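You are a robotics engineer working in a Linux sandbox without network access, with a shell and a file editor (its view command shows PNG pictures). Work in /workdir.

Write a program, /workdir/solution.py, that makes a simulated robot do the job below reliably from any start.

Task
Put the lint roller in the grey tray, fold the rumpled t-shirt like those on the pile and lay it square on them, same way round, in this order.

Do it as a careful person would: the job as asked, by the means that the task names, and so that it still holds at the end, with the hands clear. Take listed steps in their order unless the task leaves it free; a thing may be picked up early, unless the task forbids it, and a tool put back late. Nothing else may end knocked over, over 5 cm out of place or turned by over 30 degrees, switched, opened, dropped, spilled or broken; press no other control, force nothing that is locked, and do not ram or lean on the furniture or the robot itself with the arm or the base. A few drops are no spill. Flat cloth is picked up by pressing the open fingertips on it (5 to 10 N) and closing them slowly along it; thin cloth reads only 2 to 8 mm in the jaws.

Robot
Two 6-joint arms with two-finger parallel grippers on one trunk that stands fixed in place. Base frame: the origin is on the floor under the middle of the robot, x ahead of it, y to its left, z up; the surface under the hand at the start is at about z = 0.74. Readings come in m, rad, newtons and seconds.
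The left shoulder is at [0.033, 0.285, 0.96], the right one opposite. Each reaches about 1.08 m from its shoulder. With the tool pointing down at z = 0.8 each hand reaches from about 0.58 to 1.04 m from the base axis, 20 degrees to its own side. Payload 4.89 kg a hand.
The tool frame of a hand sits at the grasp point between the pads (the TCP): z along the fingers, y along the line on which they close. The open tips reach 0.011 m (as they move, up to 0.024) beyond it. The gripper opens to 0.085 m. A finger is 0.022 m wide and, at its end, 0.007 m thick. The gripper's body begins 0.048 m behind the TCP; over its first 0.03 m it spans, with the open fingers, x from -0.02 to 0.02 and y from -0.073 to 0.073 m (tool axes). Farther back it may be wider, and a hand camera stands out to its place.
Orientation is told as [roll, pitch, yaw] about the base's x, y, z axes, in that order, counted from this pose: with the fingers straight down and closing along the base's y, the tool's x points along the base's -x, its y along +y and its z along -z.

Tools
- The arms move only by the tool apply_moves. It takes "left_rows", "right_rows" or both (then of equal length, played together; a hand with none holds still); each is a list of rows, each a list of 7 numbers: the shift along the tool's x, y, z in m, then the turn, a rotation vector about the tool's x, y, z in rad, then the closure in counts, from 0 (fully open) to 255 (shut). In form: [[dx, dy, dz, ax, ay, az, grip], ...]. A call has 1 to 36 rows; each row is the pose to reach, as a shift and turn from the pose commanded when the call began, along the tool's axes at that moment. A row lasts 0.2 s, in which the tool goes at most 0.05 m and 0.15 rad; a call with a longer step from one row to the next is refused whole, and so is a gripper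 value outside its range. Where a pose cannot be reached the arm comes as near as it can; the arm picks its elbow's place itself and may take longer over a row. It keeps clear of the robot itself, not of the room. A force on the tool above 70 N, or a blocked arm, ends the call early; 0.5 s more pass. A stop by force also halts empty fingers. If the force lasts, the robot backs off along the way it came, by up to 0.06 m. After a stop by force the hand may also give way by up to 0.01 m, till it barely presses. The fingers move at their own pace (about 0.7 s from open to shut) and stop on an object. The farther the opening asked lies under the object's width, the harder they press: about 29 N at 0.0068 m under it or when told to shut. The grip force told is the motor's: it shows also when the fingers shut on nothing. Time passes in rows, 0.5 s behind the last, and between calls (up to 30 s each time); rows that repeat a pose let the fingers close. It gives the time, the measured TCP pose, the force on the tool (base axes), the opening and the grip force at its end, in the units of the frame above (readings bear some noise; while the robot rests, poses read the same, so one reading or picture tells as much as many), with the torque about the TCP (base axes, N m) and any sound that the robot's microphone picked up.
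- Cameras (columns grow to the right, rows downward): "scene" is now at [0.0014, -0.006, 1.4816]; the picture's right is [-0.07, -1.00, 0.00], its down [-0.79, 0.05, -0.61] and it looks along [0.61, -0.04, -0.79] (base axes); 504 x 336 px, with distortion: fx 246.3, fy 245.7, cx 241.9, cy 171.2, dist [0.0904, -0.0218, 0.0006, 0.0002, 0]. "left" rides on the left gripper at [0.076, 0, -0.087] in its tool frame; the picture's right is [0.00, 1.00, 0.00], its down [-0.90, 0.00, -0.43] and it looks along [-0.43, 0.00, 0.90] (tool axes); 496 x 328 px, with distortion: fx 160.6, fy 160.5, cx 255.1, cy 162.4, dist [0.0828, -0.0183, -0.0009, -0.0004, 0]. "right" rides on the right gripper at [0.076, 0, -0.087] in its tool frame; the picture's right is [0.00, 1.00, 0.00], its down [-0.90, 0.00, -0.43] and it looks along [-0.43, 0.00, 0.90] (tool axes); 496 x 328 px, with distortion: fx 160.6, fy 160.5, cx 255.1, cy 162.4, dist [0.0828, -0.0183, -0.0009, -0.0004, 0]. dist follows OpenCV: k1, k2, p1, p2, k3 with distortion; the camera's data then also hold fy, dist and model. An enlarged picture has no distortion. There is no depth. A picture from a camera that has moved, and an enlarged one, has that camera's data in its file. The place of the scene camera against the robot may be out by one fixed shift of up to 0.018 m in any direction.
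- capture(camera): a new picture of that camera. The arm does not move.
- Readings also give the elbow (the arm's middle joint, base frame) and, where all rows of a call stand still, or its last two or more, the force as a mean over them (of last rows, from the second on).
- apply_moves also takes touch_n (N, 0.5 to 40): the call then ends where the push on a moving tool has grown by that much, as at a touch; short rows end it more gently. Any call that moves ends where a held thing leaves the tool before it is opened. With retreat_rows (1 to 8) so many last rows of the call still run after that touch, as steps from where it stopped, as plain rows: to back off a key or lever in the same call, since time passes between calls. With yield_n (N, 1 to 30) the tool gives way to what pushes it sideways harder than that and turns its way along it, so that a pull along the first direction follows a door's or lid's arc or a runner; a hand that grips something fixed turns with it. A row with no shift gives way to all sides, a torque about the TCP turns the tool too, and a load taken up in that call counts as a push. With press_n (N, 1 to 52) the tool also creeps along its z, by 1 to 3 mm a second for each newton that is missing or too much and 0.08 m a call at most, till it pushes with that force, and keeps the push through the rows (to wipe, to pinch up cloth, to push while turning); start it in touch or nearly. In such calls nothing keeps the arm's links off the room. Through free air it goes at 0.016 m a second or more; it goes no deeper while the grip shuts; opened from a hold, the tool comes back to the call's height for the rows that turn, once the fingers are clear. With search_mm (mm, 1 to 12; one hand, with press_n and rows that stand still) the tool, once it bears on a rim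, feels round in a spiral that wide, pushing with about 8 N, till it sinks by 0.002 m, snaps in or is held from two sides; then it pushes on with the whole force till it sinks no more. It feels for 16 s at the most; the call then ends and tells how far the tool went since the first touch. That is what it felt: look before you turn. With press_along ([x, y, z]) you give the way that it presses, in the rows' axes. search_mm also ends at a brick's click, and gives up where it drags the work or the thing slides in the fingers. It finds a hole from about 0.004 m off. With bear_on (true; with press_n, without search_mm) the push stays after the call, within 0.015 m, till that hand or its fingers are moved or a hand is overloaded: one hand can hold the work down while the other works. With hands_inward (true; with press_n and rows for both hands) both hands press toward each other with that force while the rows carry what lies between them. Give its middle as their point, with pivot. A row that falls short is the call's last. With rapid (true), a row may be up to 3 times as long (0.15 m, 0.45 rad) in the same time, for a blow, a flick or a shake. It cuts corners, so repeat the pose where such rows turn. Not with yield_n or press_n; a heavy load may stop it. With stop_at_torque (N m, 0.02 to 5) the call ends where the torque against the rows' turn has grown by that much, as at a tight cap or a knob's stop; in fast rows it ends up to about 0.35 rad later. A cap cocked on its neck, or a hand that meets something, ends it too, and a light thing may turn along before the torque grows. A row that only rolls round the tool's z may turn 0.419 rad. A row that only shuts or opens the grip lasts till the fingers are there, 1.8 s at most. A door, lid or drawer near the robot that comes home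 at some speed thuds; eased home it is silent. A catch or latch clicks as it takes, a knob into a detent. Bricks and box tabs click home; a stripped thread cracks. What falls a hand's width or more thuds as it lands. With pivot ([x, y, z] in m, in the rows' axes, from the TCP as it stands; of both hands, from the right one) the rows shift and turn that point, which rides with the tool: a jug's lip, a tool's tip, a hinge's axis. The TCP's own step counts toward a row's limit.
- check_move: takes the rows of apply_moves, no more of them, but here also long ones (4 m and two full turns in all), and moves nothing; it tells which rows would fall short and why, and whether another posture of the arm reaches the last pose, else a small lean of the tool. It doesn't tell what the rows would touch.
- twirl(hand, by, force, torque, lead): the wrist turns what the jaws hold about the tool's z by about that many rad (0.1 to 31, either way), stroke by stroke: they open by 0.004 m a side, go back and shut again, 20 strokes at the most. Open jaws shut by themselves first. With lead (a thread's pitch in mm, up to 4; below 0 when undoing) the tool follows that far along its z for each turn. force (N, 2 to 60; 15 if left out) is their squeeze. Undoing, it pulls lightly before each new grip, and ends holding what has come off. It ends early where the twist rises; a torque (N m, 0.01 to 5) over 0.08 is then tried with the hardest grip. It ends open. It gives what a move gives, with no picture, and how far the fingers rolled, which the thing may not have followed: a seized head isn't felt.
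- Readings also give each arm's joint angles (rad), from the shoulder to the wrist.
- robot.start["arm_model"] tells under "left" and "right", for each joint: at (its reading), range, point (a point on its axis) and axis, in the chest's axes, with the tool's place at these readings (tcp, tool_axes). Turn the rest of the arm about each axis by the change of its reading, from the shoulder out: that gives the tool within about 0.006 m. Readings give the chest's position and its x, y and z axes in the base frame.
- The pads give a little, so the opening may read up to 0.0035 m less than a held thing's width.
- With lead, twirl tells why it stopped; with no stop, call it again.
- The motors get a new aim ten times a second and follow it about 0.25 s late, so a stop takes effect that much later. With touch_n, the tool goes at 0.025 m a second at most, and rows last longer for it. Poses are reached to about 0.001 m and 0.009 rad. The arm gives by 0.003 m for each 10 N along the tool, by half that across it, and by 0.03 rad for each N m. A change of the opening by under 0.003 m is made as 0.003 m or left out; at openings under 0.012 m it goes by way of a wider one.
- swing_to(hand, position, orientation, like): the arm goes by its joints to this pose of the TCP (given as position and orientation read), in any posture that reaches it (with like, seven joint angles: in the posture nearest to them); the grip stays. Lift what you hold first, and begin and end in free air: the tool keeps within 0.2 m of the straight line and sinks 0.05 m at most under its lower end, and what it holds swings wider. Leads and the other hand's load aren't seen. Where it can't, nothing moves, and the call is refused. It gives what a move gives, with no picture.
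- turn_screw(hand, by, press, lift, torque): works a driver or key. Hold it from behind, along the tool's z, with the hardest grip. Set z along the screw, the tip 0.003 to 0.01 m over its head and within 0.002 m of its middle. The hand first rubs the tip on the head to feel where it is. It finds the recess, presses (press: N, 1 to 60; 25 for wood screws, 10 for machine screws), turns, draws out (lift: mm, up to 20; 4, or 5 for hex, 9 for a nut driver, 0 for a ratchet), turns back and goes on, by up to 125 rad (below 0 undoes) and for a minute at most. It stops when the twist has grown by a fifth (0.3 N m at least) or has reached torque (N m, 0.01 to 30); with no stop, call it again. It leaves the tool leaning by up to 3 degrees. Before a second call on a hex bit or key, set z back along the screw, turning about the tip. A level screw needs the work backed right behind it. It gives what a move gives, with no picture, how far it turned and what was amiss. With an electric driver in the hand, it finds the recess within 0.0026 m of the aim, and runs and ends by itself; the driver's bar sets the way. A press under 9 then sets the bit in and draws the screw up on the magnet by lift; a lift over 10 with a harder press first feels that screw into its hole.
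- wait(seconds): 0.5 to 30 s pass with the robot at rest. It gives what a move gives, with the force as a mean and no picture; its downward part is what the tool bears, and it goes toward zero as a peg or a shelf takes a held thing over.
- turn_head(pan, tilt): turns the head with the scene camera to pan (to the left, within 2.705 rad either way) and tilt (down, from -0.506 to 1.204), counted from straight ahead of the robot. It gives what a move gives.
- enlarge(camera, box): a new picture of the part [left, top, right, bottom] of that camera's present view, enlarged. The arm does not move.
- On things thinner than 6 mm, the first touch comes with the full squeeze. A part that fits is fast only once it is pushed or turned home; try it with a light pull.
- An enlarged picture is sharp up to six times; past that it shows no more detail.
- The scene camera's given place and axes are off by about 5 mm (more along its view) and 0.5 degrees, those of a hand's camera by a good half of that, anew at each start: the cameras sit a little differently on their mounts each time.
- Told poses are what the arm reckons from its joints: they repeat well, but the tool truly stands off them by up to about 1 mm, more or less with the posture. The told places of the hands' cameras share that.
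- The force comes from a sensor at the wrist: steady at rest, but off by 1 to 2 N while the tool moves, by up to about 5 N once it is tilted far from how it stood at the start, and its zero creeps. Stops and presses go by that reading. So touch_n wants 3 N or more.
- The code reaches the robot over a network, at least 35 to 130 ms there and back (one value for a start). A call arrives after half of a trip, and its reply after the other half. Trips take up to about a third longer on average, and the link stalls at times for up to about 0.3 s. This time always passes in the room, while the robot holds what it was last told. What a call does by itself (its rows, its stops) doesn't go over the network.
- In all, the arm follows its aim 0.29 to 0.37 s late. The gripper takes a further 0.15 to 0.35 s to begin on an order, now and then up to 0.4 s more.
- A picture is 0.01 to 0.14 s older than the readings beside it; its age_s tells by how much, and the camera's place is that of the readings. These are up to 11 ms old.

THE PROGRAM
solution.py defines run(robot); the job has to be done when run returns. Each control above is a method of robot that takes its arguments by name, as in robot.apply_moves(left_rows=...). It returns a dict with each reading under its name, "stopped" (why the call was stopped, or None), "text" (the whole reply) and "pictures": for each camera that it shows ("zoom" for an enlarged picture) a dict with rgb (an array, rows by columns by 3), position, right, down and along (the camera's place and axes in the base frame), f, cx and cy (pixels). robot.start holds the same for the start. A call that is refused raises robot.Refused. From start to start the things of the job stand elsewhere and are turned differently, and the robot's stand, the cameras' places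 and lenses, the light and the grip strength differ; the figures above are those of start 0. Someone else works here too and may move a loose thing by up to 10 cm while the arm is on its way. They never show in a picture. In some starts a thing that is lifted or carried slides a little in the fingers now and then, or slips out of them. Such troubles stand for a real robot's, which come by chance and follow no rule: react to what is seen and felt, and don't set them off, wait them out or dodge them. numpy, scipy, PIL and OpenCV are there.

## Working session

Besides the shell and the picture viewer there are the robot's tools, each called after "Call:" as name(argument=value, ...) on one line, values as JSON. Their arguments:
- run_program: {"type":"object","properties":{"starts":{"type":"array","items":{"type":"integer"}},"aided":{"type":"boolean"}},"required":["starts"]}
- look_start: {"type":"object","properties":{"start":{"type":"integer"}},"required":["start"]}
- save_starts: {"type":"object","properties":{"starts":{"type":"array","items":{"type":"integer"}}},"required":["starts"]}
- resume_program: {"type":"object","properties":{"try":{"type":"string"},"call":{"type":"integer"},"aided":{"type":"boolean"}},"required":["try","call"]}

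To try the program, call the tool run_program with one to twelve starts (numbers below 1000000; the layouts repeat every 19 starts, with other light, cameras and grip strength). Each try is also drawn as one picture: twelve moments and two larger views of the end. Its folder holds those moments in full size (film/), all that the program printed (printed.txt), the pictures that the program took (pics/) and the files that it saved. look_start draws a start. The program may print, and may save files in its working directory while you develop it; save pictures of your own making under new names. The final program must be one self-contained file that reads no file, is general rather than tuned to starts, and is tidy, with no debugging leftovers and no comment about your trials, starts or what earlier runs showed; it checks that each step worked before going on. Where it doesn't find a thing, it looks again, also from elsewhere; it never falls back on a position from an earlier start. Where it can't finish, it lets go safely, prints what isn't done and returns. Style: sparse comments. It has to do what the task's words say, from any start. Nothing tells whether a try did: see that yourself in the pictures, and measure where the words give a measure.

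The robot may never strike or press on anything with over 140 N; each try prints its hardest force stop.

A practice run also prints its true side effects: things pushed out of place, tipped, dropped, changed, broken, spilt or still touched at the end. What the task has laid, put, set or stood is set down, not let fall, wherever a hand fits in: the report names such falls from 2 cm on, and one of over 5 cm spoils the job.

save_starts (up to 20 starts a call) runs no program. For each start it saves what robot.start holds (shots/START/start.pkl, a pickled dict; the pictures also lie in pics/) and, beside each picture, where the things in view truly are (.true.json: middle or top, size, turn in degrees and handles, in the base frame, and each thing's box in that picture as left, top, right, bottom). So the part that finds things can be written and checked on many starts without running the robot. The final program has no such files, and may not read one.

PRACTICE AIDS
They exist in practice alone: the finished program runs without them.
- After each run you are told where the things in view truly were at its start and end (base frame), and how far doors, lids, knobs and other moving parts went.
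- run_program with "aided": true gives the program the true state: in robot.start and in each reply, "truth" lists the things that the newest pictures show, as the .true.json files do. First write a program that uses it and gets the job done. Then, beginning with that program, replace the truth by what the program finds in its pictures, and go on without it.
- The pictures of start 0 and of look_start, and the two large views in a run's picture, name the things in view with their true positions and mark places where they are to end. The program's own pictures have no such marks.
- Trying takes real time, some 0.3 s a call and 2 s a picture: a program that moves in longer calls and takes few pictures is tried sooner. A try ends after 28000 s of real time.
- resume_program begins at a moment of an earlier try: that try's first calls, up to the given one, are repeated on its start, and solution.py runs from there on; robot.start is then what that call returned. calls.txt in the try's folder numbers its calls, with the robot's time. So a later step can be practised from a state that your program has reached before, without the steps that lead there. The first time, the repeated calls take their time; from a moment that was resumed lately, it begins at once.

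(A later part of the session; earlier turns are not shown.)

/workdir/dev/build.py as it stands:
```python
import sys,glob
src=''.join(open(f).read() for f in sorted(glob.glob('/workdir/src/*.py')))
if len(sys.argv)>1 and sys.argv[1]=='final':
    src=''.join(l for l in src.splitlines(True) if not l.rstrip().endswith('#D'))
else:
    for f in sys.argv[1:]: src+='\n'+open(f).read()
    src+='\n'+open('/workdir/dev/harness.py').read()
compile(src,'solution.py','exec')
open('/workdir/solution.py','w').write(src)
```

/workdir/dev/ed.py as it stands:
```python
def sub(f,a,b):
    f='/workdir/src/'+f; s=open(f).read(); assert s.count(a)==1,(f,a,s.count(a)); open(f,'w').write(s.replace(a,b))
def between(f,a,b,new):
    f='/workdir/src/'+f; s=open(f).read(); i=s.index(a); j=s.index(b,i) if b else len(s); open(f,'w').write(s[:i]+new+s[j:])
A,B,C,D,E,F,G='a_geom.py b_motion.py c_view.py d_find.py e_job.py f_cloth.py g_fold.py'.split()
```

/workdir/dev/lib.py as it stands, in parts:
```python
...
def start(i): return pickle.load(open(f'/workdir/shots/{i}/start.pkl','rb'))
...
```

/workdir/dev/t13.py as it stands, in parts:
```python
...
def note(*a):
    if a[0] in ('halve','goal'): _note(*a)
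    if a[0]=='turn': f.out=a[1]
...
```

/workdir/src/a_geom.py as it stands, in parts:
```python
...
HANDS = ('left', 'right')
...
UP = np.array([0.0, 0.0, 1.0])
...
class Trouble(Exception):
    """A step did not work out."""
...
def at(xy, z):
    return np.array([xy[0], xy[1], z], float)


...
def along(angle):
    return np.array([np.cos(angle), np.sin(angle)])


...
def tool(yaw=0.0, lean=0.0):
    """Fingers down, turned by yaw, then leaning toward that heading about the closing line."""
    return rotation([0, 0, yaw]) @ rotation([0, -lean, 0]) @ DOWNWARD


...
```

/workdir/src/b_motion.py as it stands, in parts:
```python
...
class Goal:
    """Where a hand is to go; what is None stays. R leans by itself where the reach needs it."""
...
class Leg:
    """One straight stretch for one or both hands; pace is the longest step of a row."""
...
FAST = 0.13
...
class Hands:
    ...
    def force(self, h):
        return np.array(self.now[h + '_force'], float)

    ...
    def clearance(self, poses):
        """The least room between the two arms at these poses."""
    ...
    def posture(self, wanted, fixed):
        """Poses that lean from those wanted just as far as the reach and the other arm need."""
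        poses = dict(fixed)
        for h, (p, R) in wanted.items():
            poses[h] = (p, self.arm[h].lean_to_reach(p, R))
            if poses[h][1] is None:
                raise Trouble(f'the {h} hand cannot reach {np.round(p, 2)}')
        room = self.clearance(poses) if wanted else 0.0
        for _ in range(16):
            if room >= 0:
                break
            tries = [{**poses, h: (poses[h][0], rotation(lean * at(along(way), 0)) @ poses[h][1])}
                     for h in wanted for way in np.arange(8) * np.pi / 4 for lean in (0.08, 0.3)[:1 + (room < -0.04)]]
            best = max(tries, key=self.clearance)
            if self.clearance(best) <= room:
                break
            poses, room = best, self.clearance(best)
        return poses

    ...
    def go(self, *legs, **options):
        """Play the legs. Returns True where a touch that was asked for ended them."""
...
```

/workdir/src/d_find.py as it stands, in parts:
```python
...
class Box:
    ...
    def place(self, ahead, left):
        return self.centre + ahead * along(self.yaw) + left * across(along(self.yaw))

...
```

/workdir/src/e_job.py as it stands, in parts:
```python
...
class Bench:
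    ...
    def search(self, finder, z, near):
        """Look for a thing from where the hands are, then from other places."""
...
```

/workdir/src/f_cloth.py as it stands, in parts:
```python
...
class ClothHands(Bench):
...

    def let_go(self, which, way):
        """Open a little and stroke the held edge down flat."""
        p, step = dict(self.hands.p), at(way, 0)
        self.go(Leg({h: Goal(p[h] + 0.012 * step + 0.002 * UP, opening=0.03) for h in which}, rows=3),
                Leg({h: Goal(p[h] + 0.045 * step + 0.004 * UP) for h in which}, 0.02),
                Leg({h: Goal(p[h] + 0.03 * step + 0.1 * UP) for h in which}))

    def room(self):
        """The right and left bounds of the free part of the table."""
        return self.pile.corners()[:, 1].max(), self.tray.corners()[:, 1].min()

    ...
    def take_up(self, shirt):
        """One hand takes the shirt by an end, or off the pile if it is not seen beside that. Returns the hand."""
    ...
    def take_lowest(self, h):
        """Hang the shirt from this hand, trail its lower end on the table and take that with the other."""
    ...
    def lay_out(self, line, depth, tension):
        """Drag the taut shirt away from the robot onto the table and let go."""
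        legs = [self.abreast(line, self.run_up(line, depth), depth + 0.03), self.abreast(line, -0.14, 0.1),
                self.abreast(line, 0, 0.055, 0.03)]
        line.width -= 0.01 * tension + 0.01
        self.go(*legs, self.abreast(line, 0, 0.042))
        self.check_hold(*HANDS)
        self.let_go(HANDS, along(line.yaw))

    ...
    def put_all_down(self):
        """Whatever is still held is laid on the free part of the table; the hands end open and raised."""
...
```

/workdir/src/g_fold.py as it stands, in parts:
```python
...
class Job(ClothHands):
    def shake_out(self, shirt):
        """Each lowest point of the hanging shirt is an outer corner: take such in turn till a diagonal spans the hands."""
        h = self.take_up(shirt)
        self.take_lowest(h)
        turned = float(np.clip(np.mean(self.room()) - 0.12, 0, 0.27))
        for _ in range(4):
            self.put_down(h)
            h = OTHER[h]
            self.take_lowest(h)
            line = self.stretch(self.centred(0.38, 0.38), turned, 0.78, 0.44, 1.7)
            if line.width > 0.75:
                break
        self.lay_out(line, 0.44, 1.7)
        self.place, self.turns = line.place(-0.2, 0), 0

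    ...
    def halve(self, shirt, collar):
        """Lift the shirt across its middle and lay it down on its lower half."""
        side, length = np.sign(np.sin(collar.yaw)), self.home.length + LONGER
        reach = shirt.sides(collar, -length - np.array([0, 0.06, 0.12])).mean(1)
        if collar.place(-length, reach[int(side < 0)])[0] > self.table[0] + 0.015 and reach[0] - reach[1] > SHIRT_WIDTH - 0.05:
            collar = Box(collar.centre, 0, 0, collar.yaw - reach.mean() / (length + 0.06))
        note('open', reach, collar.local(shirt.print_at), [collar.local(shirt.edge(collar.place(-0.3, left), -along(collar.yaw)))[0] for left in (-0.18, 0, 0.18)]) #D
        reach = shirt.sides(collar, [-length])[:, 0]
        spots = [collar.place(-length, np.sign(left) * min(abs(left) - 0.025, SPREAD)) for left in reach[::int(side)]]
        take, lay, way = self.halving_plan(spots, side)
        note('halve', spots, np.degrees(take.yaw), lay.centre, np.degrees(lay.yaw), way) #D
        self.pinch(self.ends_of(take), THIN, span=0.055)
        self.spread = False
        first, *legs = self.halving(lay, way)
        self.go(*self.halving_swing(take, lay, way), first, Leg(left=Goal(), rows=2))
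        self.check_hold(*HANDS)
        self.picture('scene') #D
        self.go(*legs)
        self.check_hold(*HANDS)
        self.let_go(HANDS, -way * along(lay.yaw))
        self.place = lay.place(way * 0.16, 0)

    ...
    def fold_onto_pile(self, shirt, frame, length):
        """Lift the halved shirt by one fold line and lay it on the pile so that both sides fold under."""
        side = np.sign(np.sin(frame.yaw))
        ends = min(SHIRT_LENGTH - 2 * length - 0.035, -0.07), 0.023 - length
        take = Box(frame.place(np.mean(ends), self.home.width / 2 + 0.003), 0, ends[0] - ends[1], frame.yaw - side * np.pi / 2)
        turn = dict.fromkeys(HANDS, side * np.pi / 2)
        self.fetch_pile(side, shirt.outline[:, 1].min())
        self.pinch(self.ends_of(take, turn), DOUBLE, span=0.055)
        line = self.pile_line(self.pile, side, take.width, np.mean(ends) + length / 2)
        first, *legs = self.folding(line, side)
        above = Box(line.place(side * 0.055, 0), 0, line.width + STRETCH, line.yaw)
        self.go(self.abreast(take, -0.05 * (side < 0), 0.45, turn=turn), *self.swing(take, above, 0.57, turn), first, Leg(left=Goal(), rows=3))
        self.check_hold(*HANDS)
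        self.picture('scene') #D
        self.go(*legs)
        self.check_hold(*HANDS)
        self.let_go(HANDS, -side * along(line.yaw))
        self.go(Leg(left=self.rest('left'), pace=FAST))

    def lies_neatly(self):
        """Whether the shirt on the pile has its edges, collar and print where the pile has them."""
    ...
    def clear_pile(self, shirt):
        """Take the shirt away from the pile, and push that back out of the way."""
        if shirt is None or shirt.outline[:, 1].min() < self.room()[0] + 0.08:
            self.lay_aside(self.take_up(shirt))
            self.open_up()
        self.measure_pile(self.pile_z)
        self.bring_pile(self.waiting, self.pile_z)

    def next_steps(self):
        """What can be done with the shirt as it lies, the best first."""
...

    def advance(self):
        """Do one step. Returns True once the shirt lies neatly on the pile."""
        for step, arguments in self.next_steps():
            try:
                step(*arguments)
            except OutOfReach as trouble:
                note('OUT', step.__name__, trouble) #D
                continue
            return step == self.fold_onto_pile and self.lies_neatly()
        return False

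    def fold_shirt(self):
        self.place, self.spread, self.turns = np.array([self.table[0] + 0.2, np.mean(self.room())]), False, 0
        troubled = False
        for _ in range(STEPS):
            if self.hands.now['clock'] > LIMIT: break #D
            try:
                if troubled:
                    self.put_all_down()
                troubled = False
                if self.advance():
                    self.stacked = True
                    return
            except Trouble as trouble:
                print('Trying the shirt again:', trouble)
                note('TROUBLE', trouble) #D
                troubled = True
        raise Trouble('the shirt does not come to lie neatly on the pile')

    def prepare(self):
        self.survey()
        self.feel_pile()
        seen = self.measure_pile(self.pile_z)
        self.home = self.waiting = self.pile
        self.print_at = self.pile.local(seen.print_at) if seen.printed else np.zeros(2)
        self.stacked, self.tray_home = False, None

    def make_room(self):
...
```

```bash
cd /workdir; python3 - <<'E'
exec(open('/workdir/dev/ed.py').read())
sub(B,"        room = self.clearance(poses) if wanted else 0.0\n        for _ in range(16):\n            if room >= 0:","        room = self.clearance(poses)\n        for _ in range(16):\n            if room >= 0.008 or not wanted:")
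sub(F,"    def let_go(self, which, way):","    def let_go(self, way, stroke=0.045):")
between(F,"        p, step = dict(self.hands.p), at(way, 0)","    def room(self)","""        p, step = dict(self.hands.p), at(way, 0)
        self.go(Leg({h: Goal(p[h] + 0.012 * step + 0.002 * UP, opening=0.03) for h in HANDS}, rows=3),
                Leg({h: Goal(p[h] + stroke * step + 0.004 * UP) for h in HANDS}, 0.02),
                Leg({h: Goal(p[h] + 0.7 * stroke * step + 0.1 * UP) for h in HANDS}))

""")
sub(F,"self.let_go(HANDS, along(line.yaw))","self.let_go(along(line.yaw))")
sub(G,"self.let_go(HANDS, -way * along(lay.yaw))","self.let_go(-way * along(lay.yaw), np.clip(self.room()[1] - lay.centre[1] - 0.028, 0.018, 0.045))")
sub(G,"self.let_go(HANDS, -side * along(line.yaw))","self.let_go(-side * along(line.yaw))")
sub(G,"""        h = self.take_up(shirt)
        self.take_lowest(h)
""","""        h = self.take_up(shirt)
        self.spread, self.turns = False, 0
        self.take_lowest(h)
""")
sub(G,"self.place, self.turns = line.place(-0.2, 0), 0","self.place = line.place(-0.2, 0)")
between(G,"    def advance(self):","    def prepare(self):",'''    def advance(self):
        """Do one step. Returns True once the shirt is folded onto the pile."""
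        for step, arguments in self.next_steps():
            try:
                step(*arguments)
            except OutOfReach as trouble:
                note('OUT', step.__name__, trouble) #D
                continue
            return step == self.fold_onto_pile
        return False

    def fold_shirt(self):
        self.place, self.spread, self.turns = np.array([self.table[0] + 0.2, np.mean(self.room())]), False, 0
        troubled, lays = False, 0
        for _ in range(STEPS):
            if self.hands.now['clock'] > LIMIT: break #D
            try:
                if troubled:
                    self.put_all_down()
                troubled = False
                if self.advance():
                    self.stacked, lays = True, lays + 1
                    if self.lies_neatly():
                        return
                    if lays == 3:
                        break
                    if self.hands.now['clock'] > LIMIT - 60: break #D
                    print('The shirt does not lie neatly; folding it again.')
                    self.stacked = False
                    self.clear_pile(None)
            except Trouble as trouble:
                print('Trying the shirt again:', trouble)
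                note('TROUBLE', trouble) #D
                troubled = True
        raise Trouble('the shirt does not come to lie neatly on the pile')

''')
E
cat > dev/p.py <<'E'
import os, re
START = int(re.search(r'start(\d+)', os.getcwd()).group(1)) % 19 if 'start' in os.getcwd() else 0
STEPS, LIMIT = 30, 380
LONGER, WIDER, SPREAD = -0.014, 0.0, 0.2
OUT = 0.33 if START in (0, 3, 5, 7, 12) else 0.28
TENSION, TURNED = 2.5, 0.1
E
cat > dev/e12.py <<'E'
_neat = Job.lies_neatly
def _pat(self):
    ok = _neat(self)
    if START % 2 == 0 and ok:
        for left in (-0.11, 0.11):
            spot = self.pile.place(-0.152, left)
            self.go(Leg(right=Goal(at(spot, self.pile_z + 0.13), tool(), 0.025), pace=FAST), Leg(right=Goal(at(spot, self.pile_z + 0.07))))
            self.go(Leg(right=Goal(at(spot, self.pile_z + 0.03)), pace=0.005), touch_n=12)
            note('pat', self.hands.p['right'], self.hands.force('right'))
            self.go(Leg(right=Goal(), rows=3), Leg(right=Goal(at(spot, self.pile_z + 0.15))))
        _neat(self)
    return ok
Job.lies_neatly = _pat
E
(TWO=1 REDO=1 python3 dev/t13.py 1 2 9 > /tmp/a.txt 2>&1 & TWO=1 REDO=1 OUT=.33 python3 dev/t13.py 6 7 5 0 3 > /tmp/b.txt 2>&1; wait); cat /tmp/a.txt /tmp/b.txt | grep -v -E "first:|pile \[0. 0.\]|^# " | cut -c1-170
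```

```text
===== 1 -1
   open: out 0.2 collar [ 0.83 -0.43] room [-0.55  0.26] cover 1.0
Traceback (most recent call last):
  File "/workdir/src/g_fold.py", line 104, in halve
    take, lay, way = self.halving_plan(spots, side)
                     ~~~~~~~~~~~~~~~~~^^^^^^^^^^^^^
  File "/workdir/dev/t13.py", line 57, in plan
    def plan(*a): f.plan=_plan(*a); return f.plan
                         ~~~~~^^^^
  File "/workdir/src/g_fold.py", line 93, in halving_plan
    raise OutOfReach('the middle of the shirt is out of reach')
OutOfReach: the middle of the shirt is out of reach
clock 117 74 [('room', 0), ('shake', 66), ('turn', 26), ('turn2', 25)] cpu 2.2
===== 1 1
   open: out 0.2 collar [0.84 0.22] room [-0.55  0.26] cover 1.0
clock 214 123 [('room', 0), ('shake', 66), ('turn', 26), ('turn2', 24), ('halve', 25), ('pile', 38), ('redo', 34), ('home', 1)] cpu 3.5
===== 2 -1
   open: out 0.28 collar [ 0.69 -0.04] room [-0.06  0.81] cover 1.0
clock 201 122 [('room', 8), ('shake', 65), ('turn', 25), ('turn2', 24), ('halve', 20), ('pile', 27), ('redo', 23), ('home', 9)] cpu 2.1
===== 2 1
   open: out 0.28 collar [0.69 0.61] room [-0.06  0.81] cover 1.0
   CLEAR halve -0.007 [0.92 0.29 0.95] [0.53 0.25 0.95]
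clock 201 122 [('room', 8), ('shake', 65), ('turn', 25), ('turn2', 25), ('halve', 20), ('pile', 27), ('redo', 23), ('home', 9)] cpu 1.9
===== 9 -1
   open: out 0.28 collar [0.66 0.01] room [-0.01  0.86] cover 1.0
clock 199 122 [('room', 8), ('shake', 64), ('turn', 24), ('turn2', 24), ('halve', 20), ('pile', 27), ('redo', 23), ('home', 9)] cpu 2.1
===== 9 1
   open: out 0.28 collar [0.64 0.66] room [-0.01  0.86] cover 1.0
clock 199 122 [('room', 8), ('shake', 64), ('turn', 25), ('turn2', 24), ('halve', 19), ('pile', 27), ('redo', 23), ('home', 9)] cpu 1.9
===== 6 -1
   open: out 0.33 collar [ 0.56 -0.36] room [-0.41  0.41] cover 1.0
clock 203 122 [('room', 0), ('shake', 66), ('turn', 25), ('turn2', 24), ('halve', 19), ('pile', 36), ('redo', 32), ('home', 1)] cpu 2.4
===== 6 1
   open: out 0.33 collar [0.56 0.36] room [-0.41  0.41] cover 1.0
clock 208 122 [('room', 0), ('shake', 66), ('turn', 25), ('turn2', 24), ('halve', 20), ('pile', 38), ('redo', 34), ('home', 1)] cpu 2.2
===== 7 -1
   open: out 0.33 collar [ 0.69 -0.27] room [-0.32  0.46] cover 1.0
clock 204 122 [('room', 0), ('shake', 65), ('turn', 25), ('turn2', 24), ('halve', 19), ('pile', 37), ('redo', 33), ('home', 1)] cpu 2.1
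===== 7 1
   open: out 0.33 collar [0.69 0.39] room [-0.32  0.46] cover 1.0
clock 207 122 [('room', 0), ('shake', 65), ('turn', 25), ('turn2', 25), ('halve', 20), ('pile', 37), ('redo', 34), ('home', 1)] cpu 2.2
===== 5 -1
   open: out 0.33 collar [ 0.75 -0.39] room [-0.5   0.31] cover 1.0
clock 205 122 [('room', 0), ('shake', 65), ('turn', 25), ('turn2', 25), ('halve', 19), ('pile', 38), ('redo', 32), ('home', 1)] cpu 2.4
===== 5 1
   open: out 0.33 collar [0.72 0.26] room [-0.5   0.31] cover 1.0
clock 211 123 [('room', 0), ('shake', 65), ('turn', 25), ('turn2', 25), ('halve', 25), ('pile', 38), ('redo', 32), ('home', 1)] cpu 2.5
===== 0 -1
   open: out 0.33 collar [ 0.65 -0.39] room [-0.43  0.31] cover 1.0
clock 204 122 [('room', 0), ('shake', 65), ('turn', 25), ('turn2', 24), ('halve', 19), ('pile', 37), ('redo', 34), ('home', 1)] cpu 2.0
===== 0 1
   open: out 0.33 collar [0.65 0.26] room [-0.43  0.31] cover 1.0
clock 210 123 [('room', 0), ('shake', 65), ('turn', 25), ('turn2', 25), ('halve', 25), ('pile', 37), ('redo', 34), ('home', 1)] cpu 2.1
===== 3 -1
   open: out 0.33 collar [ 0.69 -0.28] room [-0.33  0.46] cover 1.0
clock 203 122 [('room', 0), ('shake', 65), ('turn', 25), ('turn2', 24), ('halve', 19), ('pile', 36), ('redo', 33), ('home', 1)] cpu 2.1
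===== 3 1
   open: out 0.33 collar [0.69 0.39] room [-0.33  0.46] cover 1.0
clock 209 123 [('room', 0), ('shake', 65), ('turn', 25), ('turn2', 25), ('halve', 25), ('pile', 36), ('redo', 33), ('home', 1)] cpu 2.1
```

```bash
cd /workdir && python3 dev/build.py dev/p.py dev/e12.py && wc -l solution.py src/*.py && cat dev/p.py dev/e12.py dev/harness.py
```

```text
  1714 solution.py
   148 src/a_geom.py
   141 src/b_motion.py
   117 src/c_view.py
   290 src/d_find.py
   308 src/e_job.py
   293 src/f_cloth.py
   317 src/g_fold.py
  3328 total
import os, re
START = int(re.search(r'start(\d+)', os.getcwd()).group(1)) % 19 if 'start' in os.getcwd() else 0
STEPS, LIMIT = 30, 380
LONGER, WIDER, SPREAD = -0.014, 0.0, 0.2
OUT = 0.33 if START in (0, 3, 5, 7, 12) else 0.28
TENSION, TURNED = 2.5, 0.1
_neat = Job.lies_neatly
def _pat(self):
    ok = _neat(self)
    if START % 2 == 0 and ok:
        for left in (-0.11, 0.11):
            spot = self.pile.place(-0.152, left)
            self.go(Leg(right=Goal(at(spot, self.pile_z + 0.13), tool(), 0.025), pace=FAST), Leg(right=Goal(at(spot, self.pile_z + 0.07))))
            self.go(Leg(right=Goal(at(spot, self.pile_z + 0.03)), pace=0.005), touch_n=12)
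            note('pat', self.hands.p['right'], self.hands.force('right'))
            self.go(Leg(right=Goal(), rows=3), Leg(right=Goal(at(spot, self.pile_z + 0.15))))
        _neat(self)
    return ok
Job.lies_neatly = _pat
import time as _time, pickle as _pickle, traceback as _tb
_T0 = _time.time()
_LOG = open('log.txt', 'a')
_STATE = {'n': 0, 'truth': None}
def _fmt(v):
    if isinstance(v, (float, np.floating)): return '%.4g' % v if abs(v) > 10 else '%.3f' % v
    if isinstance(v, (np.ndarray, tuple, list)): return '[' + ' '.join(_fmt(x) for x in v) + ']'
    if isinstance(v, dict): return '{' + ', '.join(f'{k}:{_fmt(x)}' for k, x in v.items()) + '}'
    return str(v)
def note(*a): _LOG.write('# ' + ' '.join(_fmt(x) for x in a) + '\n'); _LOG.flush()
def save(name, im, flip=True):
    im = np.dstack([np.uint8(im) * 255] * 3) if im.ndim == 2 else im
    cv2.imwrite('d%03d_%s.png' % (_STATE['n'], name), np.ascontiguousarray(im[::-1, ::-1, ::-1] if flip else im[:, :, ::-1]))
def true_shirt(): return _STATE['truth']
def true_pile(): return _STATE.get('pile')
def keep(name, obj): _pickle.dump(obj, open('k%03d_%s.pkl' % (_STATE['n'], name), 'wb'))
class Proxy:
    def __init__(s, robot):
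        s._r = robot; s.start = robot.start; s.Refused = robot.Refused; s._f = open('replies.pkl', 'ab'); s._old = []
        if robot.start['clock'] > 0:
            import glob, os, re
            number = re.search(r'start(\d+)', os.getcwd()).group(1)
            for d in sorted(glob.glob('/workdir/runs/%s_start%s' % (globals().get('RESUME', '*'), number))):
                if os.path.abspath(d) == os.getcwd(): continue
                old = []
                with open(d + '/replies.pkl', 'rb') as f:
                    while True:
                        try: old.append(_pickle.load(f))
                        except Exception: break
                hit = [int(l.split()[0]) for l in open(d + '/calls.txt') if l[:1].isdigit() and abs(float(l.split()[1]) - robot.start['clock']) < 0.051]
                if hit: s._old = old[:hit[-1] + 1]; break
            note('resumed', d, len(s._old) - 1, robot.start['clock'])
            s.start = s._replayed()
        else: s._store('start', {}, robot.start)
    def _replayed(s):
        r = s._old.pop(0); _pickle.dump(r, s._f); s._f.flush(); _STATE['n'] = r[0]; o = dict(r[3])
        for t in o.get('truth') or []:
            if t['name'] == 'blue work t-shirt': _STATE['truth'] = t
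        o['pictures'] = {c: dict(p, rgb=cv2.imdecode(p['rgb'], 1)) for c, p in o['pictures'].items()}
        return o
    def skip(s, hands):
        while s._old:
            o = s._replayed()
            if 'left_position' in o: hands.now = o
        for h in HANDS:
            hands.sync(h); hands.wanted[h] = hands.R[h]; hands.opening[h] = hands.gap(h) if hands.gap(h) > 0.015 else SHUT
    def _store(s, name, kw, o):
        if o.get('truth'): _STATE['pile'] = [(t['centre'], t['yaw']) for t in o['truth'] if t['name'].startswith('folded')]
        for t in o.get('truth') or []:
            if t['name'] == 'blue work t-shirt': _STATE['truth'] = t
        d = dict(o)
        d['pictures'] = {c: dict(p, rgb=cv2.imencode('.png', np.asarray(p['rgb'], np.uint8), [cv2.IMWRITE_PNG_COMPRESSION, 1])[1]) for c, p in (o.get('pictures') or {}).items()}
        _pickle.dump((_STATE['n'], name, kw, d), s._f); s._f.flush()
    def __getattr__(s, name):
        f = getattr(s._r, name)
        def call(**kw):
            if s._old:
                if s._old[0][1] != name: raise RuntimeError('replay differs at %d: %s for %s' % (s._old[0][0], name, s._old[0][1]))
                return s._replayed()
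            _STATE['n'] += 1
            try: o = f(**kw)
            except Exception as e:
                note('REFUSED', name, e); raise
            s._store(name, kw, o)
            if 'left_position' in o:
                rows = len(kw.get('left_rows') or kw.get('right_rows') or [])
                _LOG.write('%d %s%s r%.0f t%.1f %s %s\n' % (_STATE['n'], name[:5], rows, _time.time() - _T0, o['clock'], ' '.join('%s%s F%s o%.1f' % (h[0].upper(), _fmt(o[h + '_position']), _fmt([str(x) for x in o[h + '_force']]), 1000 * o[h + '_opening']) for h in HANDS if h + '_rows' in kw), (o['stopped'] or '')[:100]))
                for l in o['text'].split('\n'):
                    if (':' not in l[:26] and 'allow a turn' not in l and not l.startswith('stopped')) or 'sound' in l: _LOG.write('   !! ' + l[:200] + '\n')
                _LOG.flush()
            return o
        return call
_run = run
def run(robot):
    try: _run(Proxy(robot))
    except Exception:
        note('CRASH', _tb.format_exc())
    note('end real', _time.time() - _T0, 'cpu', _time.process_time())
```

```bash
cd /workdir && cat src/g_fold.py
```

```text
# ---------------------------------------------------------------- the job

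STRETCH = 0.012
SHOULDER = 0.2


class Job(ClothHands):
    def shake_out(self, shirt):
        """Each lowest point of the hanging shirt is an outer corner: take such in turn till a diagonal spans the hands."""
        h = self.take_up(shirt)
        self.spread, self.turns = False, 0
        self.take_lowest(h)
        turned = float(np.clip(np.mean(self.room()) - 0.12, 0, 0.27))
        for _ in range(4):
            self.put_down(h)
            h = OTHER[h]
            self.take_lowest(h)
            line = self.stretch(self.centred(0.38, 0.38), turned, 0.78, 0.44, 1.7)
            if line.width > 0.75:
                break
        self.lay_out(line, 0.44, 1.7)
        self.place = line.place(-0.2, 0)

    def turn_over(self, shirt, collar):
        """Take the near side by hem and top edge and lay it out as the far side.

        Cloth beyond the grip on the top edge flops over, so the front is turned up by the sleeve."""
        side = np.sign(np.sin(collar.yaw))
        hem, shoulder = HANDS[::-int(side)]
        ahead, left = collar.local(shirt.outline).T
        corner = shirt.outline[np.argmax(side * left - ahead)]
        inward = -along(collar.yaw + side * 0.52)
        for out in (SHOULDER,) if shirt.printed else (OUT, 0.27, SHOULDER):
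            expected = collar.place(top_edge(out), side * out)
            tip = shirt.edge(expected + 0.055 * inward, -inward)
            if norm(tip - expected) < 0.045 and tip[0] > self.table[0] + 0.012:
                break
        note('turn', out, tip - expected, corner - collar.place(-SHIRT_LENGTH, side * SHIRT_WIDTH / 2)) #D
        if norm(corner - collar.place(-SHIRT_LENGTH, side * SHIRT_WIDTH / 2)) > 0.22 or norm(tip - expected) > 0.05:
            raise OutOfReach('the near side of the shirt is hidden')
        self.pinch({shoulder: self.at_tip(shoulder, tip, inward, 0.018),
                    hem: self.at_tip(hem, corner, shirt.inward(corner), 0.013)}, THIN, play=1.6)
        self.turns += 1
        span = np.array([SHIRT_LENGTH + top_edge(out), out - SHIRT_WIDTH / 2])
        beyond, depth = -side * top_edge(out) / 2, out + 0.34
        line = self.stretch(self.centred(0.37 - beyond, 0.37 + beyond), TURNED * (np.mean(self.room()) > 0.25) - side * heading(span),
                            norm(span), depth, TENSION, -0.05 if shirt.printed else 0.07)
        self.lay_out(line, depth, TENSION)
        self.place, self.spread = line.centre + (-0.27, beyond), out > SHOULDER

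    def halving(self, line, way):
        """Legs that lay the hanging halves down, the collar first, and end at the line; way tells where the collar points."""
        length, taut = self.home.length, Box(line.centre, 0, line.width + STRETCH, line.yaw)
        return [self.abreast(taut, way * (length - 0.013), length + 0.05), self.abreast(taut, way * (length - 0.006), length + 0.005, 0.03),
                self.abreast(taut, way * 0.02, 0.06, 0.035), self.abreast(line, 0, 0.038, 0.02)]

    def halving_swing(self, take, lay, way):
        above = Box(lay.place(way * (self.home.length - 0.013), 0), 0, lay.width + STRETCH, lay.yaw)
        return [self.abreast(take, 0, 0.3), *self.swing(take, above, self.home.length + 0.07)]

    def halving_plan(self, spots, side):
        """The lines on which the hands take and lay the shirt, and the way; it is turned round where that suits the pile."""
        length, apart, near = self.home.length + 0.012, norm(spots[1] - spots[0]), self.table[0]
        high = self.room()[1] - 0.028 - length
        takes = {}
        for first in (1, -1):
            take = Box(np.mean(spots, 0), 0, apart, heading(spots[1] - spots[0]) + first * np.pi / 2)
            try:
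                self.stand(self.ends_of(take), self.z, 0.3)
                takes[first] = take, self.lean_for(self.abreast(take, 0, 0.024))
            except OutOfReach:
                continue
        plans = []
        for collar_side in (1, -1):
            goal, effort = self.pile_goal(collar_side, high)
            if goal is None:
                continue
            low = min(max(goal.corners()[:, 1].max() + 0.04, -0.1), high)
            shifts = [(0.0, 0.0)] + [(0.06, tilt) for tilt in (0.0, 0.25) if high - low > 0.08 + tilt / 2]
            for first, x, (shift, tilt) in itertools.product(takes, np.arange(max(near + 0.28, 0.6), near + 0.17, -0.025), shifts):
                (take, lean), way = takes[first], first * side
                y = low + shift + length / 2 - collar_side * (length / 2 - 0.018)
                lay = Box((x + 0.2 * tilt * collar_side, y), 0, apart, way * collar_side * np.pi / 2 + tilt)
                lean = max(lean, self.lean_for(self.abreast(lay, 0, 0.038), self.abreast(lay, -way * 0.05, 0.038)))
                if lean < 0.9:
                    plans.append((effort + 0.3 * lean + 0.1 * (side != collar_side) + 2 * max(near + 0.28 - x, 0)
                                  + 0.3 * (shift + tilt), take, lay, way))
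        for _, take, lay, way in sorted(plans, key=lambda plan: plan[0]):
            if self.lean_for(*self.halving(lay, way), *self.halving_swing(take, lay, way)) < 1.6:
                return take, lay, way
        raise OutOfReach('the middle of the shirt is out of reach')

    def halve(self, shirt, collar):
        """Lift the shirt across its middle and lay it down on its lower half."""
        side, length = np.sign(np.sin(collar.yaw)), self.home.length + LONGER
        reach = shirt.sides(collar, -length - np.array([0, 0.06, 0.12])).mean(1)
        if collar.place(-length, reach[int(side < 0)])[0] > self.table[0] + 0.015 and reach[0] - reach[1] > SHIRT_WIDTH - 0.05:
            collar = Box(collar.centre, 0, 0, collar.yaw - reach.mean() / (length + 0.06))
        note('open', reach, collar.local(shirt.print_at), [collar.local(shirt.edge(collar.place(-0.3, left), -along(collar.yaw)))[0] for left in (-0.18, 0, 0.18)]) #D
        reach = shirt.sides(collar, [-length])[:, 0]
        spots = [collar.place(-length, np.sign(left) * min(abs(left) - 0.025, SPREAD)) for left in reach[::int(side)]]
        take, lay, way = self.halving_plan(spots, side)
        note('halve', spots, np.degrees(take.yaw), lay.centre, np.degrees(lay.yaw), way) #D
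        self.pinch(self.ends_of(take), THIN, span=0.055)
        self.spread = False
        first, *legs = self.halving(lay, way)
        self.go(*self.halving_swing(take, lay, way), first, Leg(left=Goal(), rows=2))
        self.check_hold(*HANDS)
        self.picture('scene') #D
        self.go(*legs)
        self.check_hold(*HANDS)
        self.let_go(-way * along(lay.yaw), np.clip(self.room()[1] - lay.centre[1] - 0.028, 0.018, 0.045))
        self.place = lay.place(way * 0.16, 0)

    def halved(self, shirt, collar):
        """The frame and length of a shirt that lies well folded in half, else None."""
        frame, length, uneven = shirt.back_edge(collar)
        widths = abs(shirt.sides(frame, [0.03 - length])[:, 0])
        note('halved', frame.centre, np.degrees([collar.yaw, frame.yaw]), length, uneven, widths, frame.local(shirt.print_at)) #D
        if abs(length - self.home.length) > 0.04 or uneven > 0.01 or abs(frame.yaw - collar.yaw) > 0.15 or widths.min() < 0.16:
            return None
        return frame, length

    def pile_line(self, pile, side, apart=0.245, ahead=-0.032):
        """Where the hands end on the pile's left edge, for a shirt that lay with its collar to that side."""
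        return Box(pile.place(ahead, 0.105), 0, apart, pile.yaw - side * np.pi / 2)

    def folding(self, line, side):
        """Legs that lay the hanging flap, the body over it, and that over the short flap."""
        height, turn = self.pile_z - self.z, dict.fromkeys(HANDS, side * np.pi / 2)
        taut, last = Box(line.centre, 0, line.width + STRETCH, line.yaw), 0.29 + 2 * (self.home.width - 0.275) + WIDER
        path = [(taut, last - 0.235, 0.53, 0.048), (taut, last - 0.22, 0.505, 0.048), (taut, last, 0.285, 0.035),
                (taut, 0.02, 0.061, 0.035), (taut, 0, 0.048, 0.02), (line, 0, 0.038, 0.02)]
        return [self.abreast(box, side * ahead, height + up, pace, turn) for box, ahead, up, pace in path]

    def pile_lean(self, pile, side):
        legs = self.folding(self.pile_line(pile, side), side)
        return max(self.lean_for(legs[0], legs[2]), 2 * self.lean_for(legs[-1]))

    def pile_goal(self, side, bound):
        """The best place for the pile, right of that bound, at which both hands can fold the shirt onto it; and the effort."""
        pile, near = self.waiting, self.table[0]
        spare = max(pile.centre[0] - pile.length / 2 - near - 0.015, 0)
        most = bound - 0.025 - pile.corners()[:, 1].max()
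        best = None, np.inf
        for slide in [0.0, *np.arange(most, 0.06, -0.025)]:
            for pull in {0.0, min(0.22 * slide, spare, max(pile.centre[0] - 0.6, 0))}:
                goal = Box(pile.centre + (-pull, slide), pile.length, pile.width, pile.yaw)
                lean = self.pile_lean(goal, side)
                effort = 0.15 * (slide > 0) + 0.08 * (slide == most) + 0.7 * slide + pull + 0.3 * lean
                if lean < 1.5 and effort < best[1]:
                    best = goal, effort
        return best

    def fetch_pile(self, side, bound):
        goal, _ = self.pile_goal(side, bound)
        if goal is None:
            raise OutOfReach('the pile is out of reach')
        note('goal', goal.centre, self.pile_lean(goal, side)) #D
        enough = self.pile_lean(goal, side) + 0.25
        self.go(Leg(left=self.rest('left'), pace=FAST))
        self.measure_pile(self.pile_z)
        for _ in range(6):
            if self.pile_lean(self.pile, side) < enough or abs(goal.local(self.pile.centre)[1]) < 0.008:
                break
            self.push_pile(goal, self.pile_z)
        if self.pile_lean(self.pile, side) > 1.7:
            raise Trouble('the pile does not come within reach')

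    def fold_onto_pile(self, shirt, frame, length):
        """Lift the halved shirt by one fold line and lay it on the pile so that both sides fold under."""
        side = np.sign(np.sin(frame.yaw))
        ends = min(SHIRT_LENGTH - 2 * length - 0.035, -0.07), 0.023 - length
        take = Box(frame.place(np.mean(ends), self.home.width / 2 + 0.003), 0, ends[0] - ends[1], frame.yaw - side * np.pi / 2)
        turn = dict.fromkeys(HANDS, side * np.pi / 2)
        self.fetch_pile(side, shirt.outline[:, 1].min())
        self.pinch(self.ends_of(take, turn), DOUBLE, span=0.055)
        line = self.pile_line(self.pile, side, take.width, np.mean(ends) + length / 2)
        first, *legs = self.folding(line, side)
        above = Box(line.place(side * 0.055, 0), 0, line.width + STRETCH, line.yaw)
        self.go(self.abreast(take, -0.05 * (side < 0), 0.45, turn=turn), *self.swing(take, above, 0.57, turn), first, Leg(left=Goal(), rows=3))
        self.check_hold(*HANDS)
        self.picture('scene') #D
        self.go(*legs)
        self.check_hold(*HANDS)
        self.let_go(-side * along(line.yaw))
        self.go(Leg(left=self.rest('left'), pace=FAST))

    def lies_neatly(self):
        """Whether the shirt on the pile has its edges, collar and print where the pile has them."""
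        under = self.pile
        seen = self.see_pile(self.pile_z + 0.004, [(-0.1, -0.14, 0.42), (-0.06, 0.14, 0.42), (0.04, 0, 0.42)])
        box = seen and seen.printed and seen.folded(under.yaw)
        note('true', true_shirt(), true_pile()) #D
        if not box:
            return False
        edges = abs(under.local(box.centre)) + ((box.length - under.length) / 2, (box.width - under.width) / 2)
        note('laid', under.local(box.centre), box.length, box.width, np.degrees(box.yaw - under.yaw), 'edges', edges, 'proud', seen.proud(box), seen.proud(under), 'collar', seen.collar_left, 'print', under.local(seen.print_at), 1e4 * seen.print_area) #D
        return bool(edges.max() < 0.025 and seen.proud(box) < 0.02 and abs(wrap(box.yaw - under.yaw)) < 0.1
                    and abs(seen.collar_left) < 0.03 and norm(under.local(seen.print_at) - self.print_at) < 0.045)

    def clear_pile(self, shirt):
        """Take the shirt away from the pile, and push that back out of the way."""
        if shirt is None or shirt.outline[:, 1].min() < self.room()[0] + 0.08:
            self.lay_aside(self.take_up(shirt))
            self.open_up()
        self.measure_pile(self.pile_z)
        self.bring_pile(self.waiting, self.pile_z)

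    def next_steps(self):
        """What can be done with the shirt as it lies, the best first."""
        shirt = self.look(self.place)
        collar = shirt and shirt.collar()
        cover = collar and shirt.cover(collar, self.table[0])
        note('state', collar and (collar.centre, np.degrees(collar.yaw), cover), shirt and (shirt.miss, shirt.printed), self.spread, self.turns) #D
        halved = collar and shirt.printed and self.halved(shirt, collar)
        if halved:
            yield self.fold_onto_pile, (shirt, *halved)
        if shirt is None or norm(self.pile.centre - self.waiting.centre) > 0.05:
            yield self.clear_pile, (shirt,)
        if collar and abs(np.sin(collar.yaw)) > 0.3:
            if self.spread and shirt.printed and cover > 0.75:
                yield self.halve, (shirt, collar)
            elif cover > 0.48 and self.turns < 4:
                yield self.turn_over, (shirt, collar)
        yield self.shake_out, (shirt,)

    def advance(self):
        """Do one step. Returns True once the shirt is folded onto the pile."""
        for step, arguments in self.next_steps():
            try:
                step(*arguments)
            except OutOfReach as trouble:
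                note('OUT', step.__name__, trouble) #D
                continue
            return step == self.fold_onto_pile
        return False

    def fold_shirt(self):
        self.place, self.spread, self.turns = np.array([self.table[0] + 0.2, np.mean(self.room())]), False, 0
        troubled, lays = False, 0
        for _ in range(STEPS):
            if self.hands.now['clock'] > LIMIT: break #D
            try:
                if troubled:
                    self.put_all_down()
                troubled = False
                if self.advance():
                    self.stacked, lays = True, lays + 1
                    if self.lies_neatly():
                        return
                    if lays == 3:
                        break
                    if self.hands.now['clock'] > LIMIT - 60: break #D
                    print('The shirt does not lie neatly; folding it again.')
                    self.stacked = False
                    self.clear_pile(None)
            except Trouble as trouble:
                print('Trying the shirt again:', trouble)
                note('TROUBLE', trouble) #D
                troubled = True
        raise Trouble('the shirt does not come to lie neatly on the pile')

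    def prepare(self):
        self.survey()
        self.feel_pile()
        seen = self.measure_pile(self.pile_z)
        self.home = self.waiting = self.pile
        self.print_at = self.pile.local(seen.print_at) if seen.printed else np.zeros(2)
        self.stacked, self.tray_home = False, None

    def make_room(self):
        """Slide the tray to the table's left end, and the pile to its right end if it stands before the robot."""
        self.tray_home = self.tray.centre.copy()
        self.slide_tray(np.array([self.tray_home[0], self.table[3] - 0.075]))
        slide = self.table[2] + 0.005 - self.pile.corners()[:, 1].min()
        if self.room()[0] > -0.15 and slide < -0.03:
            self.push_pile(Box(self.pile.centre + (0, slide), 0, 0, self.pile.yaw), self.pile_z)
            self.waiting = self.pile

    def pile_back(self):
        self.bring_pile(self.home, self.pile_z + 0.016 * self.stacked)

    def tray_back(self):
        self.go(Leg(right=self.rest('right'), pace=FAST))
        self.stow_roller()
        self.slide_tray(self.tray_home)

    def stand_clear(self):
        self.go(Leg({h: self.rest(h) for h in HANDS}, FAST))


def attempt(missing, *steps):
    """Run the steps; where one fails, say what is not done."""
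    try:
        for step in steps:
            step()
    except Exception as error:
        print(f'Not done: {missing} ({error})')
        note('NOT DONE', missing, _tb.format_exc()) #D
        return False
    return True


def run(robot):
    job = Job(robot)
    if not attempt('the lint roller is not in the tray and the shirt is not folded', job.prepare, job.stow_roller):
        attempt('the hands are not clear', job.open_up)
        return
    if not attempt('the shirt is not folded on the pile', job.make_room, job.fold_shirt):
        attempt('the shirt was not set down', job.put_all_down)
        attempt('the hands are not open', job.open_up)
    attempt('the pile is not back in its place', job.pile_back)
    attempt('the tray with the lint roller is not back in its place', job.tray_back)
    attempt('the hands are not clear', job.stand_clear)
```

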